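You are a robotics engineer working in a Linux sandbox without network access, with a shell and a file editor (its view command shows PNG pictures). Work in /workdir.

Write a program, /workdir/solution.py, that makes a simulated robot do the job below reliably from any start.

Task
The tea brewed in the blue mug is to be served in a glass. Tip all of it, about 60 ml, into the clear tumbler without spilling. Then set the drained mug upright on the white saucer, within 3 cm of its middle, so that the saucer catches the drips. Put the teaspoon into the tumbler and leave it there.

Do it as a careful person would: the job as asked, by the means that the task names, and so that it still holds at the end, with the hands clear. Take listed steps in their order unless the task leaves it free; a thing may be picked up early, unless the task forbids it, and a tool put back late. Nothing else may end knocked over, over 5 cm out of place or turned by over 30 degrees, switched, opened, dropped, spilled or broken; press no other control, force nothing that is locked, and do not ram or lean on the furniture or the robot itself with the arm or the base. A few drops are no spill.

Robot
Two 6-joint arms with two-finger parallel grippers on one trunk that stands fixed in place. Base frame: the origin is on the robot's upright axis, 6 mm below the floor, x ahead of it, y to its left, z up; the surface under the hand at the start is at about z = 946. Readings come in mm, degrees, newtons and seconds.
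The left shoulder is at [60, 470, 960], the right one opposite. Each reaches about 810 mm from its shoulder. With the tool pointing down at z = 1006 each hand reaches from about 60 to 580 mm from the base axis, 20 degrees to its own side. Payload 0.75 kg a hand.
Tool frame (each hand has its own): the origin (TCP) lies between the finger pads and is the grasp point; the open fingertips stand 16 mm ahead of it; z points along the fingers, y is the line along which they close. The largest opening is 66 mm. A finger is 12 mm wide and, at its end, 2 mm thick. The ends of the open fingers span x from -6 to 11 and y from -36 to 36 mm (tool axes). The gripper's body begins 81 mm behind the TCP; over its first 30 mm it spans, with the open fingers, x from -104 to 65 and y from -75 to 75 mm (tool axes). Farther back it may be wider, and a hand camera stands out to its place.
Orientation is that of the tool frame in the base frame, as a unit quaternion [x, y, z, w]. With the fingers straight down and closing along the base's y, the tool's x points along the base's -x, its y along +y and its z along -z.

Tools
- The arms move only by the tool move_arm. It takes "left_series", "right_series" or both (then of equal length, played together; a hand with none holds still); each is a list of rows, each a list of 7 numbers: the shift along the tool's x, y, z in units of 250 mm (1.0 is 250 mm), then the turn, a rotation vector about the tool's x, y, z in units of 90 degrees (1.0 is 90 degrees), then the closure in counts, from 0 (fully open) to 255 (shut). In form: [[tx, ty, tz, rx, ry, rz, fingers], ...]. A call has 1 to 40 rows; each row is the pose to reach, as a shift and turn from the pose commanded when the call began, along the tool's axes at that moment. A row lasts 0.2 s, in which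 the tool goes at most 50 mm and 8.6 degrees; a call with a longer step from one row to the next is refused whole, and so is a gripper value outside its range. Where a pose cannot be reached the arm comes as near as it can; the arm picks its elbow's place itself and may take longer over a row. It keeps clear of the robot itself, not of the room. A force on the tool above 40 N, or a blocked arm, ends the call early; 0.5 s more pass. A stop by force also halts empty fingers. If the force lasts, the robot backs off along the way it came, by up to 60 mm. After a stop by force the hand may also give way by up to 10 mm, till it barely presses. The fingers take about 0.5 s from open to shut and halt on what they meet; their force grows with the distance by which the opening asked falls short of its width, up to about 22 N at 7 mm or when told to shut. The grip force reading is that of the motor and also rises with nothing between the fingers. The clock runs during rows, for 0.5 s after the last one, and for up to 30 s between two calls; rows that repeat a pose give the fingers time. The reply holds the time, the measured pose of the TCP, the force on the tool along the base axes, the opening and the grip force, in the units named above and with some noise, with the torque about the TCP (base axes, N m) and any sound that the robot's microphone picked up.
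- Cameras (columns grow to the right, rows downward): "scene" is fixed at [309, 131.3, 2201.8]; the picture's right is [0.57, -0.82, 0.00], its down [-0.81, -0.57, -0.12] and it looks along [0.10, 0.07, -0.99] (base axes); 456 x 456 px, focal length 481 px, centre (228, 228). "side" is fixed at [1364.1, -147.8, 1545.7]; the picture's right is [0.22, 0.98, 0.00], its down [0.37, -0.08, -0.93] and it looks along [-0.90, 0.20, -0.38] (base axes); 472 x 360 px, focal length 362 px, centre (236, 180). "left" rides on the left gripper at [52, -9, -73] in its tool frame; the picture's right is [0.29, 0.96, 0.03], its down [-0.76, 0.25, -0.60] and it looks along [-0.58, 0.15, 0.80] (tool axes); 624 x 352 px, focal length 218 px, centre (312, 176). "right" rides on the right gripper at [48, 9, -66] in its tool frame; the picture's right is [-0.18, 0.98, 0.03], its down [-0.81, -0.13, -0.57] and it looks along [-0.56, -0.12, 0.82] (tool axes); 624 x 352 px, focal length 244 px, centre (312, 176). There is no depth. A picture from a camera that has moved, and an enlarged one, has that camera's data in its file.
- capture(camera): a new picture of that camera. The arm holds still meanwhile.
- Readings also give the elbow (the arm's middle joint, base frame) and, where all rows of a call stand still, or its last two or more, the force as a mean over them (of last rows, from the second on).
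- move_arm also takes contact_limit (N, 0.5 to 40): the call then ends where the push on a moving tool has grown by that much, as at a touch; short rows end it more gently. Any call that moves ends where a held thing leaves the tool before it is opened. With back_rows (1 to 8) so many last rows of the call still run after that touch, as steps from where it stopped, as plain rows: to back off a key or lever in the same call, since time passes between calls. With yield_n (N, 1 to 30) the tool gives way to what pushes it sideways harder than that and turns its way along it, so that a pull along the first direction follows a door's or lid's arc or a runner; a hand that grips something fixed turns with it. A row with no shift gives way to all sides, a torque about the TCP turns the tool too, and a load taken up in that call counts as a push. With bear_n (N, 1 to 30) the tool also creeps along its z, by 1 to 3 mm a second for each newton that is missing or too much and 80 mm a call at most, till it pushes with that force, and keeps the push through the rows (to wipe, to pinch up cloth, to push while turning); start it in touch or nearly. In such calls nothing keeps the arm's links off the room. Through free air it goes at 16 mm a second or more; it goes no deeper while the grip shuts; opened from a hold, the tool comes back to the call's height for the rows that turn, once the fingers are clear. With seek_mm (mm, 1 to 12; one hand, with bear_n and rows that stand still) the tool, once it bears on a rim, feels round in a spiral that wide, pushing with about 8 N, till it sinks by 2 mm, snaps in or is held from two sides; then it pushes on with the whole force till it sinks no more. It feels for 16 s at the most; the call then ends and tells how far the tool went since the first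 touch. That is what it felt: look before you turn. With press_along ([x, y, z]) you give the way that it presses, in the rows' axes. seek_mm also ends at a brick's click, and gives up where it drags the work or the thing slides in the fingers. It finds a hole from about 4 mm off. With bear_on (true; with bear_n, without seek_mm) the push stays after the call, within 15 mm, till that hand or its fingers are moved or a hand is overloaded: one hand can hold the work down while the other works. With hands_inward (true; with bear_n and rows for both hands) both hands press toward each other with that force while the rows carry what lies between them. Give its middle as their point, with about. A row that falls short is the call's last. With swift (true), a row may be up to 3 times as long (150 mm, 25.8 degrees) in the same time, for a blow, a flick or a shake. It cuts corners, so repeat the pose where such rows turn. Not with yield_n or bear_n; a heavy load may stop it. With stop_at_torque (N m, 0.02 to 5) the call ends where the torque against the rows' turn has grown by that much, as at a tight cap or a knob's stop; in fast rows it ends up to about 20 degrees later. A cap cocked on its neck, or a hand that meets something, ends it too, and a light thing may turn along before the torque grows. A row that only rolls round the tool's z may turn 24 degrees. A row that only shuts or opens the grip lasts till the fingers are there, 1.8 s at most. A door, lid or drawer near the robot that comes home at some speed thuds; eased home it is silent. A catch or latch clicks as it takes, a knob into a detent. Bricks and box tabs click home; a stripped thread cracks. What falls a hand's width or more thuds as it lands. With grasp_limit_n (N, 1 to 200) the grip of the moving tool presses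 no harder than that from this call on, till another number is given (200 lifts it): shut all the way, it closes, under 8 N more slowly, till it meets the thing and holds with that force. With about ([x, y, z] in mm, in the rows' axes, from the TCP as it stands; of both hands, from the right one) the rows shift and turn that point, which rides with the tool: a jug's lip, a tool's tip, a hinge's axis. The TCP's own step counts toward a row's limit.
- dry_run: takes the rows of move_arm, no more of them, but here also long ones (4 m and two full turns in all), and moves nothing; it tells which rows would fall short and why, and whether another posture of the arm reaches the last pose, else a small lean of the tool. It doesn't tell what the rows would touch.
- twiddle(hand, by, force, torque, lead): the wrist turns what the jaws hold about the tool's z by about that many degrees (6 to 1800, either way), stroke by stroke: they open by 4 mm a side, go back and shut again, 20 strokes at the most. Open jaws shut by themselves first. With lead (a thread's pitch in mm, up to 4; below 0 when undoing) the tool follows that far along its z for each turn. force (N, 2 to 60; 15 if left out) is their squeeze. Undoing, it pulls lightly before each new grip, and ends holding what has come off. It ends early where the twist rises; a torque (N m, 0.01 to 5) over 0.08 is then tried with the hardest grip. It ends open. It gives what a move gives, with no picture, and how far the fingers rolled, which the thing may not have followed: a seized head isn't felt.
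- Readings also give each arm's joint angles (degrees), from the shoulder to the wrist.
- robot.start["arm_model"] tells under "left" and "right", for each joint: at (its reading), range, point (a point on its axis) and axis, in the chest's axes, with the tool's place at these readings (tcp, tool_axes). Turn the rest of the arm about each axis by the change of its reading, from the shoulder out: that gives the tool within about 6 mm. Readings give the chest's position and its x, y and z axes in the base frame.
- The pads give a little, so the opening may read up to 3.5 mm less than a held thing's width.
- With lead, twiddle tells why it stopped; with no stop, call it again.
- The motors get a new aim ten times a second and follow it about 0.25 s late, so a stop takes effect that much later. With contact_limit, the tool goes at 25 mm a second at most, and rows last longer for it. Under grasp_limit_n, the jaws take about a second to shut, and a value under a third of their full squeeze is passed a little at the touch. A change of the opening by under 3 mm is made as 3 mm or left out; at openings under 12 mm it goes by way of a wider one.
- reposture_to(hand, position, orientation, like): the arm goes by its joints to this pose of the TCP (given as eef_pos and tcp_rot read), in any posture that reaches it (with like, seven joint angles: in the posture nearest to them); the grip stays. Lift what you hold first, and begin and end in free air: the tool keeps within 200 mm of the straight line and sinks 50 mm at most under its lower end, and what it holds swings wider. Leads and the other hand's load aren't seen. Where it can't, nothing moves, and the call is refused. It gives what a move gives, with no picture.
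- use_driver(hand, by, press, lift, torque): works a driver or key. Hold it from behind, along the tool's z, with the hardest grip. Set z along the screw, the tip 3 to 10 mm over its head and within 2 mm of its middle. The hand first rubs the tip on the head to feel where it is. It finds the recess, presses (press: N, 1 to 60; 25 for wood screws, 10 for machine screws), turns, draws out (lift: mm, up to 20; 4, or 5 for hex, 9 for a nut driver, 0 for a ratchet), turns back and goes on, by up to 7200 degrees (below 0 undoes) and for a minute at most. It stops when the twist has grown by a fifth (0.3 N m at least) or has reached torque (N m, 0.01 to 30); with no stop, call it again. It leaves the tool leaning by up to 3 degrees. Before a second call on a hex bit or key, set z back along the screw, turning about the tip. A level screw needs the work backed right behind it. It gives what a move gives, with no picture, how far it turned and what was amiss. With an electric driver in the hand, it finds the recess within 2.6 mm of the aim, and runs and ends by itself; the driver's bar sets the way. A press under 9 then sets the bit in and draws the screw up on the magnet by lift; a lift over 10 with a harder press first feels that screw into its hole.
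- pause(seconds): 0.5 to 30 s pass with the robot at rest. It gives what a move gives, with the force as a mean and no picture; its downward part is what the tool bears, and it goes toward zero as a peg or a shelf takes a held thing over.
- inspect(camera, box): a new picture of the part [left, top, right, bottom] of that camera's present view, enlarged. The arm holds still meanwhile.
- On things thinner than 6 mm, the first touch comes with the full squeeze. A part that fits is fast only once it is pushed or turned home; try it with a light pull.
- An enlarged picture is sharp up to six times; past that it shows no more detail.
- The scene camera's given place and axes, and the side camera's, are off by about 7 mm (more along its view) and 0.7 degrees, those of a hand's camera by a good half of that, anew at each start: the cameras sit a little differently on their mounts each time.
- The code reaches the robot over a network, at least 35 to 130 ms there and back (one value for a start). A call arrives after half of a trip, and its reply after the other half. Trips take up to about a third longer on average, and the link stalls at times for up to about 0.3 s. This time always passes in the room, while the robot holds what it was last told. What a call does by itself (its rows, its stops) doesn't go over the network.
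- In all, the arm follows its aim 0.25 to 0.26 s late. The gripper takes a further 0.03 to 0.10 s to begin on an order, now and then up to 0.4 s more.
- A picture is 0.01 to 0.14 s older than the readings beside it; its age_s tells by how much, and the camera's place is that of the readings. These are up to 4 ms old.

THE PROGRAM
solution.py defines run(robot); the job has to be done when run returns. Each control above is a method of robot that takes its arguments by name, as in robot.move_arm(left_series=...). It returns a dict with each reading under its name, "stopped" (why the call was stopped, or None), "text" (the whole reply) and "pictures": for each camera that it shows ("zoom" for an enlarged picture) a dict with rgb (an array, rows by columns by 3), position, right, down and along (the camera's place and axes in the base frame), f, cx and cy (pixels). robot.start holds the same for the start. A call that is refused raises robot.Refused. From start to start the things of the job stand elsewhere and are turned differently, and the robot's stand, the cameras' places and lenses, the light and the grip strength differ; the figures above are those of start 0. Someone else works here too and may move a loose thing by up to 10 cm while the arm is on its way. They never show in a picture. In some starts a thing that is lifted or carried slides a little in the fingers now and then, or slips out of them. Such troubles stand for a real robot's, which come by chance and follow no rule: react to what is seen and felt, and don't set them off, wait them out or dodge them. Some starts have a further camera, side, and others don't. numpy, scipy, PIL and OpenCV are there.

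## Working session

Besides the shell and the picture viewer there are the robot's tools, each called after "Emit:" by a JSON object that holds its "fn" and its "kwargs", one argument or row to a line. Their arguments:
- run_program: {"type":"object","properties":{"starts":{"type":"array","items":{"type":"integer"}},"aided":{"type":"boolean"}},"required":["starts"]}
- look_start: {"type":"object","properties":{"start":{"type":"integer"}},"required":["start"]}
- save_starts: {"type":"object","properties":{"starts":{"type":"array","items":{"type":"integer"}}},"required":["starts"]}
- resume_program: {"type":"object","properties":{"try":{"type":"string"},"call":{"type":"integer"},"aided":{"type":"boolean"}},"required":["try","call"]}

Start 0 reads:
clock: 0.0
left_eef_pos: [299.7, 470.0, 1157.6]
left_tcp_rot: [0.001, 1.0, 0.001, -0.003]
left_ft_force: [-1.1, 0.1, -0.7]
left_ft_torque: [-0.02, -0.08, -0.02]
left_grip_width: 66.0
left_grasp_force: 0.0
left_joint angles: [0.1, -19.4, 0.0, 91.0, -0.1, 108.9, -0.1]
left_elbow: [16.8, 470.1, 1263.0]
right_eef_pos: [300.3, -469.5, 1158.1]
right_tcp_rot: [-0.002, 1.0, 0.001, -0.004]
right_ft_force: [-0.3, -0.3, -0.1]
right_ft_torque: [-0.02, 0.05, -0.01]
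right_grip_width: 66.0
right_grasp_force: 0.2
right_joint angles: [0.0, -19.3, 0.0, 90.9, 0.1, 108.8, -0.2]
right_elbow: [16.9, -469.9, 1262.9]
chest position: [-0.2, -0.1, 959.9]
chest axes: [[1.0, 0.0, 0.0], [0.0, 1.0, 0.0], [0.0, 0.0, 1.0]]
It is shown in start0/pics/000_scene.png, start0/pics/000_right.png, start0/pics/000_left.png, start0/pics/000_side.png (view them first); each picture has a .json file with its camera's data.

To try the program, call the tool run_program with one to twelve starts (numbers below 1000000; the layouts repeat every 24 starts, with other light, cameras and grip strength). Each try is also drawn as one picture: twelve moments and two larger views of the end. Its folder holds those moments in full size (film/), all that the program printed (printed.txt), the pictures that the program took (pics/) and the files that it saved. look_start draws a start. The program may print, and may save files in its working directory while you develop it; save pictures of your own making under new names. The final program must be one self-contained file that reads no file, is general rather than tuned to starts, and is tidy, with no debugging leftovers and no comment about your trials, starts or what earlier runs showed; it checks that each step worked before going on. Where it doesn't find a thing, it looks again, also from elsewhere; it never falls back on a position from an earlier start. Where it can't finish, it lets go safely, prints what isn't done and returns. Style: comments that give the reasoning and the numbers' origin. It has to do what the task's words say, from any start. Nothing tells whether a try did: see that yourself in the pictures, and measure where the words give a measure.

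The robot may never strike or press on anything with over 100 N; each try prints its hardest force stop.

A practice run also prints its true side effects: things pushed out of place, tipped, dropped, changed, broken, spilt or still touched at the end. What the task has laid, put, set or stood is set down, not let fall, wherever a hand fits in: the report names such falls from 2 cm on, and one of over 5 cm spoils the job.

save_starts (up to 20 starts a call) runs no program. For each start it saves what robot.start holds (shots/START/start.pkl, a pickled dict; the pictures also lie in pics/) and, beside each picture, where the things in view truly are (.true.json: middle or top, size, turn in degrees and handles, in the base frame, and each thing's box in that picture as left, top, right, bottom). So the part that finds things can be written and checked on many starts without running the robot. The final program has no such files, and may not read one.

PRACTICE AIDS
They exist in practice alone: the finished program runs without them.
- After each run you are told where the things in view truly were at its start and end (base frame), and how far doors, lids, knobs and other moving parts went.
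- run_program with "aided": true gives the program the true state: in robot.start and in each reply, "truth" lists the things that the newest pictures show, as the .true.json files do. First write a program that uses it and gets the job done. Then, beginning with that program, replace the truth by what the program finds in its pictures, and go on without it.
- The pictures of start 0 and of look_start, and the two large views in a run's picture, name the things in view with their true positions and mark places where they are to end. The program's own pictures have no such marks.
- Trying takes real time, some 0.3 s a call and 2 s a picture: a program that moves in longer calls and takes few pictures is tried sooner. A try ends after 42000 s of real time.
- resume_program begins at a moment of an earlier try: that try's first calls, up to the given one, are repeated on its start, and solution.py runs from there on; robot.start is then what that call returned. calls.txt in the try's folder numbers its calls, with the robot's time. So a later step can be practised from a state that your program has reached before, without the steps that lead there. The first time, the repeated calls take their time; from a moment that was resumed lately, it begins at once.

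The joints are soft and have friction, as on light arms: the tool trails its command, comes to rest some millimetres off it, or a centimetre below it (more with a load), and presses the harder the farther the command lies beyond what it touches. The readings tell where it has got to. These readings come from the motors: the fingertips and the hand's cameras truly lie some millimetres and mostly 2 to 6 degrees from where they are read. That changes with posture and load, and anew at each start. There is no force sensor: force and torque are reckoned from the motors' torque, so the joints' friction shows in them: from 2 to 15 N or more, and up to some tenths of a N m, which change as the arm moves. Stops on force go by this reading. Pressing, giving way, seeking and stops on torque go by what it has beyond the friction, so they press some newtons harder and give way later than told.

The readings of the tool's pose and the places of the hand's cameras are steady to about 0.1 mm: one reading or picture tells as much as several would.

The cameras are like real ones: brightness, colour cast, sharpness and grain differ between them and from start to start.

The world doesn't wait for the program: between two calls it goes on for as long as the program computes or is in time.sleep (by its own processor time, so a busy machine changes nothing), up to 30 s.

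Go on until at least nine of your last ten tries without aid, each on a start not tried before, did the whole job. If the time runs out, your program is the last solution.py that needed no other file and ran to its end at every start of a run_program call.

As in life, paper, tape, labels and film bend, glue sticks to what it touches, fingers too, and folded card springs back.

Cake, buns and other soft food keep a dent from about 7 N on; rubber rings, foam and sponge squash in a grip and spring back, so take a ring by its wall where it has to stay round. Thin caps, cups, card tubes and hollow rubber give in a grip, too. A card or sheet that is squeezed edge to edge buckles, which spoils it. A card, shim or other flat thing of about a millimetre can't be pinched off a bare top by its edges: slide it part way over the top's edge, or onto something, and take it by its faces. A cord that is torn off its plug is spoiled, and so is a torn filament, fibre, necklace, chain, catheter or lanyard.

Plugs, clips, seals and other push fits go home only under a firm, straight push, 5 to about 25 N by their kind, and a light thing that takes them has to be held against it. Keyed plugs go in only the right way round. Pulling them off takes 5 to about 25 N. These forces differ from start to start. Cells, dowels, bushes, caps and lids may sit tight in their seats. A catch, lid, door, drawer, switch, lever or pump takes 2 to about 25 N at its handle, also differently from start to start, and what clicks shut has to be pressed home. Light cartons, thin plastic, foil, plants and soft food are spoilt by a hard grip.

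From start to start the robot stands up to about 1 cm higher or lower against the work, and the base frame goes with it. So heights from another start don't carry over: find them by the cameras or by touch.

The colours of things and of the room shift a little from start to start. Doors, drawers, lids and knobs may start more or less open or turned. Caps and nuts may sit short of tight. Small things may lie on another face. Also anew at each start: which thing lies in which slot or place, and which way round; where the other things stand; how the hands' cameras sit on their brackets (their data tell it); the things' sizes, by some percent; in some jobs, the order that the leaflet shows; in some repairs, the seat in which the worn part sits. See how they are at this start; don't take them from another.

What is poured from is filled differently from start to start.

```bash
cd /workdir && ls -laR . | head -50 && cat start0/pics/*.json && nproc && free -g && python3 -c "import cv2, scipy, numpy, PIL; print(cv2.__version__, scipy.__version__, numpy.__version__, PIL.__version__)"; python3 --version
```

```text
.:
total 16
drwxr-xr-x  4 agent agent 4096 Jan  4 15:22 .
drwxr-xr-x 22 root  root  4096 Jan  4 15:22 ..
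drwxr-xr-x  2 agent agent 4096 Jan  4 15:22 pics
drwxr-xr-x  3 agent agent 4096 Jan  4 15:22 start0

./pics:
total 8
drwxr-xr-x 2 agent agent 4096 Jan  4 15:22 .
drwxr-xr-x 4 agent agent 4096 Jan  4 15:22 ..

./start0:
total 12
drwxr-xr-x 3 agent agent 4096 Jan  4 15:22 .
drwxr-xr-x 4 agent agent 4096 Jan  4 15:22 ..
drwxr-xr-x 2 agent agent 4096 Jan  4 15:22 pics

./start0/pics:
total 1072
drwxr-xr-x 2 agent agent   4096 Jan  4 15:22 .
drwxr-xr-x 3 agent agent   4096 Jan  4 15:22 ..
-rw-r--r-- 1 agent agent    197 Jan  1  1970 000_left.json
-rw-r--r-- 1 agent agent 285637 Jan  1  1970 000_left.png
-rw-r--r-- 1 agent agent    196 Jan  1  1970 000_right.json
-rw-r--r-- 1 agent agent 246780 Jan  1  1970 000_right.png
-rw-r--r-- 1 agent agent    193 Jan  1  1970 000_scene.json
-rw-r--r-- 1 agent agent 260974 Jan  1  1970 000_scene.png
-rw-r--r-- 1 agent agent    197 Jan  1  1970 000_side.json
-rw-r--r-- 1 agent agent 273841 Jan  1  1970 000_side.png
{"position": [248.0, 461.1, 1231.1], "right": [-0.2885, 0.9571, -0.0263], "down": [0.7635, 0.2466, 0.5969], "along": [0.5777, 0.1521, -0.8019], "f": 217.9, "cx": 312.0, "cy": 176.0, "age_s": 0.042}{"position": [253.5, -460.2, 1225.5], "right": [0.171, 0.9848, -0.0298], "down": [0.8151, -0.1243, 0.5659], "along": [0.5536, -0.121, -0.824], "f": 243.9, "cx": 312.0, "cy": 176.0, "age_s": 0.036}{"position": [309.0, 131.3, 2201.8], "right": [0.5723, -0.82, 0.0], "down": [-0.8137, -0.5679, -0.1244], "along": [0.102, 0.0712, -0.9922], "f": 480.7, "cx": 228.0, "cy": 228.0, "age_s": 0.091}{"position": [1364.1, -147.8, 1545.7], "right": [0.2187, 0.9758, 0.0], "down": [0.3705, -0.0831, -0.9251], "along": [-0.9027, 0.2024, -0.3797], "f": 362.1, "cx": 236.0, "cy": 180.0, "age_s": 0.059}2
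               total        used        free      shared  buff/cache   available
Mem:               3           0           3           0           0           3
Swap:              0           0           0
4.12.0 1.16.1 2.3.5 12.3.0
Python 3.13.15
```

View /workdir/start0/pics/000_scene.png

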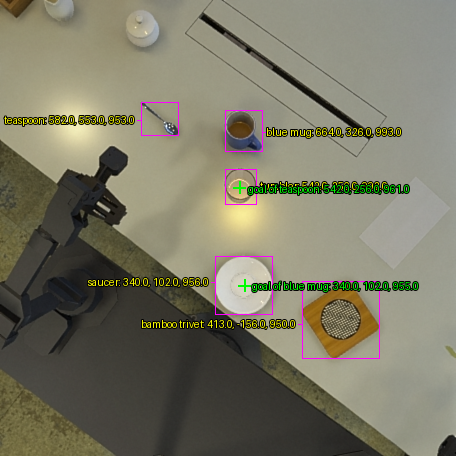

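View /workdir/start0/pics/000_right.png

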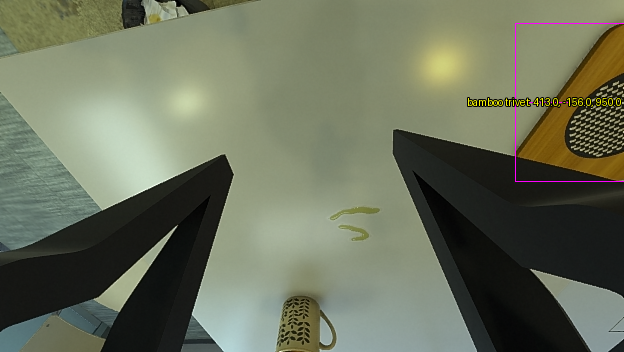

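View /workdir/start0/pics/000_left.png

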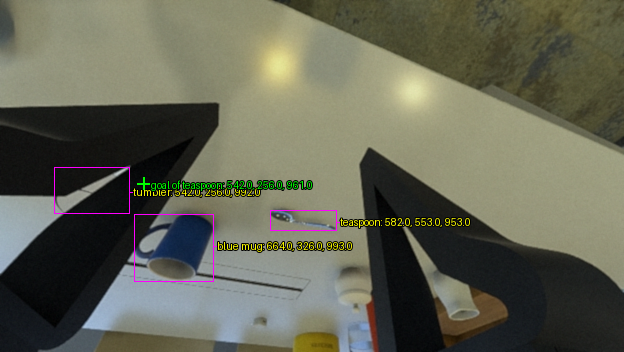

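View /workdir/start0/pics/000_side.png

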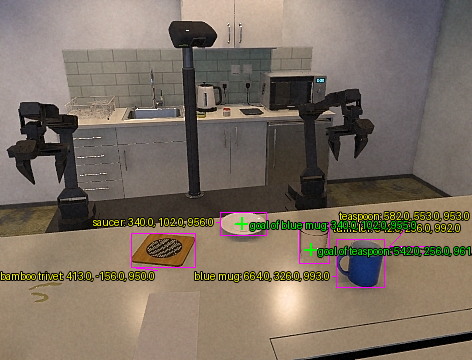

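Emit:
{"fn": "save_starts", "kwargs": {
  "starts": [0,1,2,3,4,5,6,7,8,9,10,11,12,13,14,15,16,17,18,19]
}}

```text
shots/0: start.pkl, pics/000_scene.true.json, pics/000_right.true.json, pics/000_left.true.json, pics/000_side.true.json
shots/1: start.pkl, pics/000_scene.true.json, pics/000_right.true.json, pics/000_left.true.json, pics/000_side.true.json
shots/2: start.pkl, pics/000_scene.true.json, pics/000_right.true.json, pics/000_left.true.json, pics/000_side.true.json
shots/3: start.pkl, pics/000_scene.true.json, pics/000_right.true.json, pics/000_left.true.json, pics/000_side.true.json
shots/4: start.pkl, pics/000_scene.true.json, pics/000_right.true.json, pics/000_left.true.json, pics/000_side.true.json
shots/5: start.pkl, pics/000_scene.true.json, pics/000_right.true.json, pics/000_left.true.json, pics/000_side.true.json
shots/6: start.pkl, pics/000_scene.true.json, pics/000_right.true.json, pics/000_left.true.json, pics/000_side.true.json
shots/7: start.pkl, pics/000_scene.true.json, pics/000_right.true.json, pics/000_left.true.json, pics/000_side.true.json
shots/8: start.pkl, pics/000_scene.true.json, pics/000_right.true.json, pics/000_left.true.json, pics/000_side.true.json
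shots/9: start.pkl, pics/000_scene.true.json, pics/000_right.true.json, pics/000_left.true.json, pics/000_side.true.json
shots/10: start.pkl, pics/000_scene.true.json, pics/000_right.true.json, pics/000_left.true.json, pics/000_side.true.json
shots/11: start.pkl, pics/000_scene.true.json, pics/000_right.true.json, pics/000_left.true.json, pics/000_side.true.json
shots/12: start.pkl, pics/000_scene.true.json, pics/000_right.true.json, pics/000_left.true.json, pics/000_side.true.json
shots/13: start.pkl, pics/000_scene.true.json, pics/000_right.true.json, pics/000_left.true.json, pics/000_side.true.json
shots/14: start.pkl, pics/000_scene.true.json, pics/000_right.true.json, pics/000_left.true.json, pics/000_side.true.json
shots/15: start.pkl, pics/000_scene.true.json, pics/000_right.true.json, pics/000_left.true.json, pics/000_side.true.json
shots/16: start.pkl, pics/000_scene.true.json, pics/000_right.true.json, pics/000_left.true.json, pics/000_side.true.json
shots/17: start.pkl, pics/000_scene.true.json, pics/000_right.true.json, pics/000_left.true.json, pics/000_side.true.json
shots/18: start.pkl, pics/000_scene.true.json, pics/000_right.true.json, pics/000_left.true.json, pics/000_side.true.json
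shots/19: start.pkl, pics/000_scene.true.json, pics/000_right.true.json, pics/000_left.true.json, pics/000_side.true.json
```

Emit:
{"fn": "save_starts", "kwargs": {
  "starts": [20,21,22,23,24,25,26,27,28,29,30,31,32,33,34,35,36,37,38,39]
}}

```text
shots/20: start.pkl, pics/000_scene.true.json, pics/000_right.true.json, pics/000_left.true.json, pics/000_side.true.json
shots/21: start.pkl, pics/000_scene.true.json, pics/000_right.true.json, pics/000_left.true.json, pics/000_side.true.json
shots/22: start.pkl, pics/000_scene.true.json, pics/000_right.true.json, pics/000_left.true.json, pics/000_side.true.json
shots/23: start.pkl, pics/000_scene.true.json, pics/000_right.true.json, pics/000_left.true.json, pics/000_side.true.json
shots/24: start.pkl, pics/000_scene.true.json, pics/000_right.true.json, pics/000_left.true.json, pics/000_side.true.json
shots/25: start.pkl, pics/000_scene.true.json, pics/000_right.true.json, pics/000_left.true.json, pics/000_side.true.json
shots/26: start.pkl, pics/000_scene.true.json, pics/000_right.true.json, pics/000_left.true.json, pics/000_side.true.json
shots/27: start.pkl, pics/000_scene.true.json, pics/000_right.true.json, pics/000_left.true.json, pics/000_side.true.json
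shots/28: start.pkl, pics/000_scene.true.json, pics/000_right.true.json, pics/000_left.true.json, pics/000_side.true.json
shots/29: start.pkl, pics/000_scene.true.json, pics/000_right.true.json, pics/000_left.true.json, pics/000_side.true.json
shots/30: start.pkl, pics/000_scene.true.json, pics/000_right.true.json, pics/000_left.true.json, pics/000_side.true.json
shots/31: start.pkl, pics/000_scene.true.json, pics/000_right.true.json, pics/000_left.true.json, pics/000_side.true.json
shots/32: start.pkl, pics/000_scene.true.json, pics/000_right.true.json, pics/000_left.true.json, pics/000_side.true.json
shots/33: start.pkl, pics/000_scene.true.json, pics/000_right.true.json, pics/000_left.true.json, pics/000_side.true.json
shots/34: start.pkl, pics/000_scene.true.json, pics/000_right.true.json, pics/000_left.true.json, pics/000_side.true.json
shots/35: start.pkl, pics/000_scene.true.json, pics/000_right.true.json, pics/000_left.true.json, pics/000_side.true.json
shots/36: start.pkl, pics/000_scene.true.json, pics/000_right.true.json, pics/000_left.true.json, pics/000_side.true.json
shots/37: start.pkl, pics/000_scene.true.json, pics/000_right.true.json, pics/000_left.true.json, pics/000_side.true.json
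shots/38: start.pkl, pics/000_scene.true.json, pics/000_right.true.json, pics/000_left.true.json, pics/000_side.true.json
shots/39: start.pkl, pics/000_scene.true.json, pics/000_right.true.json, pics/000_left.true.json, pics/000_side.true.json
```

```bash
cd /workdir && ls shots/0 shots/0/pics; cat shots/0/pics/000_scene.true.json; echo; python3 -c "
import pickle
d=pickle.load(open('shots/0/start.pkl','rb'))
for k,v in d.items():
    if k=='pictures':
        for c,p in v.items(): print(c,{a:(b if a!='rgb' else (b.shape,b.dtype)) for a,b in p.items()})
    else: print(k,repr(v))
"
```

```text
shots/0:
pics
start.pkl

shots/0/pics:
000_left.json
000_left.png
000_left.true.json
000_right.json
000_right.png
000_right.true.json
000_scene.json
000_scene.png
000_scene.true.json
000_side.json
000_side.png
000_side.true.json
{"time_s": 0.0, "things": [{"name": "blue mug", "centre": [664.0, 326.0, 993.0], "size": [116.0, 78.0, 95.0], "yaw": -98.0, "tilt": 0, "foot_top_z": [946.0, 1041.0], "handles": [[657.0, 272.0, 1001.0]], "box": [225, 110, 262, 151]}, {"name": "tumbler", "centre": [542.0, 256.0, 992.0], "size": [80.0, 78.0, 92.0], "yaw": 122.0, "tilt": 0, "foot_top_z": [946.0, 1038.0], "box": [225, 169, 256, 204]}, {"name": "saucer", "centre": [340.0, 102.0, 956.0], "size": [150.0, 148.0, 20.0], "yaw": -80.0, "tilt": 0, "foot_top_z": [946.0, 966.0], "box": [215, 256, 272, 314]}, {"name": "teaspoon", "centre": [582.0, 553.0, 953.0], "size": [140.0, 29.0, 14.0], "yaw": -98.0, "tilt": 0, "foot_top_z": [946.0, 960.0], "handles": [[584.0, 572.0, 952.0]], "box": [141, 102, 178, 135]}, {"name": "bamboo trivet", "centre": [413.0, -156.0, 950.0], "size": [153.0, 153.0, 8.0], "yaw": -112.0, "tilt": 0, "foot_top_z": [946.0, 954.0], "box": [302, 281, 379, 358]}]}
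stopped None
text 'clock: 0.0\nleft_eef_pos: [299.7, 470.0, 1157.6]\nleft_tcp_rot: [0.001, 1.0, 0.001, -0.003]\nleft_ft_force: [-1.1, 0.1, -0.7]\nleft_ft_torque: [-0.02, -0.08, -0.02]\nleft_grip_width: 66.0\nleft_grasp_force: 0.0\nleft_joint angles: [0.1, -19.4, 0.0, 91.0, -0.1, 108.9, -0.1]\nleft_elbow: [16.8, 470.1, 1263.0]\nright_eef_pos: [300.3, -469.5, 1158.1]\nright_tcp_rot: [-0.002, 1.0, 0.001, -0.004]\nright_ft_force: [-0.3, -0.3, -0.1]\nright_ft_torque: [-0.02, 0.05, -0.01]\nright_grip_width: 66.0\nright_grasp_force: 0.2\nright_joint angles: [0.0, -19.3, 0.0, 90.9, 0.1, 108.8, -0.2]\nright_elbow: [16.9, -469.9, 1262.9]\nchest position: [-0.2, -0.1, 959.9]\nchest axes: [[1.0, 0.0, 0.0], [0.0, 1.0, 0.0], [0.0, 0.0, 1.0]]'
clock 0.0
left_eef_pos [299.7, 470.0, 1157.6]
left_tcp_rot [0.001, 1.0, 0.001, -0.003]
left_ft_force [-1.1, 0.1, -0.7]
left_ft_torque [-0.02, -0.08, -0.02]
left_grip_width 66.0
left_grasp_force 0.0
left_joint angles [0.1, -19.4, 0.0, 91.0, -0.1, 108.9, -0.1]
left_elbow [16.8, 470.1, 1263.0]
right_eef_pos [300.3, -469.5, 1158.1]
right_tcp_rot [-0.002, 1.0, 0.001, -0.004]
right_ft_force [-0.3, -0.3, -0.1]
right_ft_torque [-0.02, 0.05, -0.01]
right_grip_width 66.0
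right_grasp_force 0.2
right_joint angles [0.0, -19.3, 0.0, 90.9, 0.1, 108.8, -0.2]
right_elbow [16.9, -469.9, 1262.9]
chest position [-0.2, -0.1, 959.9]
chest axes [[1.0, 0.0, 0.0], [0.0, 1.0, 0.0], [0.0, 0.0, 1.0]]
scene {'position': array([ 309. ,  131.3, 2201.8]), 'right': array([ 0.5723, -0.82  ,  0.    ]), 'down': array([-0.8137, -0.5679, -0.1244]), 'along': array([ 0.102 ,  0.0712, -0.9922]), 'f': 480.7, 'cx': 228.0, 'cy': 228.0, 'age_s': 0.091, 'rgb': ((456, 456, 3), dtype('uint8'))}
right {'position': array([ 253.5, -460.2, 1225.5]), 'right': array([ 0.171 ,  0.9848, -0.0298]), 'down': array([ 0.8151, -0.1243,  0.5659]), 'along': array([ 0.5536, -0.121 , -0.824 ]), 'f': 243.9, 'cx': 312.0, 'cy': 176.0, 'age_s': 0.036, 'rgb': ((352, 624, 3), dtype('uint8'))}
left {'position': array([ 248. ,  461.1, 1231.1]), 'right': array([-0.2885,  0.9571, -0.0263]), 'down': array([0.7635, 0.2466, 0.5969]), 'along': array([ 0.5777,  0.1521, -0.8019]), 'f': 217.9, 'cx': 312.0, 'cy': 176.0, 'age_s': 0.042, 'rgb': ((352, 624, 3), dtype('uint8'))}
side {'position': array([1364.1, -147.8, 1545.7]), 'right': array([0.2187, 0.9758, 0.    ]), 'down': array([ 0.3705, -0.0831, -0.9251]), 'along': array([-0.9027,  0.2024, -0.3797]), 'f': 362.1, 'cx': 236.0, 'cy': 180.0, 'age_s': 0.059, 'rgb': ((360, 472, 3), dtype('uint8'))}
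arm_model {'left': {'at': [0.08, -19.37, 0.0, 90.97, -0.1, 108.9, -0.07], 'range': [[-175.0, 175.0], [-104.0, 70.0], [0.0, 0.0], [2.0, 178.0], [-175.0, 175.0], [-105.0, 126.0], [-175.0, 175.0]], 'point': [[60.0, 470.0, -48.1], [60.0, 470.0, 0.0], [60.0, 470.0, 0.0], [16.7, 470.1, 302.8], [206.4, 469.8, 365.9], [301.3, 469.7, 397.5], [300.4, 469.9, 292.7]], 'axis': [[0.0, 0.0, -1.0], [0.0013, 1.0, 0.0], [0.0, 0.0, 0.0], [0.0013, 1.0, 0.0], [-0.9489, 0.0013, -0.3157], [0.0008, 1.0, 0.0016], [0.0086, -0.0016, 1.0]], 'slides': [False, False, False, False, False, False, False], 'tcp': [299.7, 470.0, 197.7], 'tool_axes': [[-1.0, 0.0013, 0.0078], [0.0013, 1.0, 0.0016], [-0.0078, 0.0016, -1.0]]}, 'right': {'at': [0.05, -19.3, 0.0, 90.87, 0.1, 108.84, -0.17], 'range': [[-175.0, 175.0], [-104.0, 70.0], [0.0, 0.0], [2.0, 178.0], [-175.0, 175.0], [-105.0, 126.0], [-175.0, 175.0]], 'point': [[60.0, -470.0, -48.0], [60.0, -470.0, 0.0], [60.0, -470.0, 0.0], [17.1, -470.0, 302.8], [206.8, -469.9, 366.1], [301.7, -469.8, 397.7], [300.9, -469.6, 292.9]], 'axis': [[0.0, 0.0, 1.0], [-0.0009, 1.0, 0.0], [0.0, 0.0, 0.0], [-0.0009, 1.0, 0.0], [0.9487, 0.0008, 0.3162], [-0.0014, 1.0, 0.0016], [-0.0072, 0.0016, -1.0]], 'slides': [False, False, False, False, False, False, False], 'tcp': [300.3, -469.5, 197.9], 'tool_axes': [[-1.0, -0.0036, 0.0064], [-0.0036, 1.0, 0.0016], [-0.0064, 0.0016, -1.0]]}}
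```

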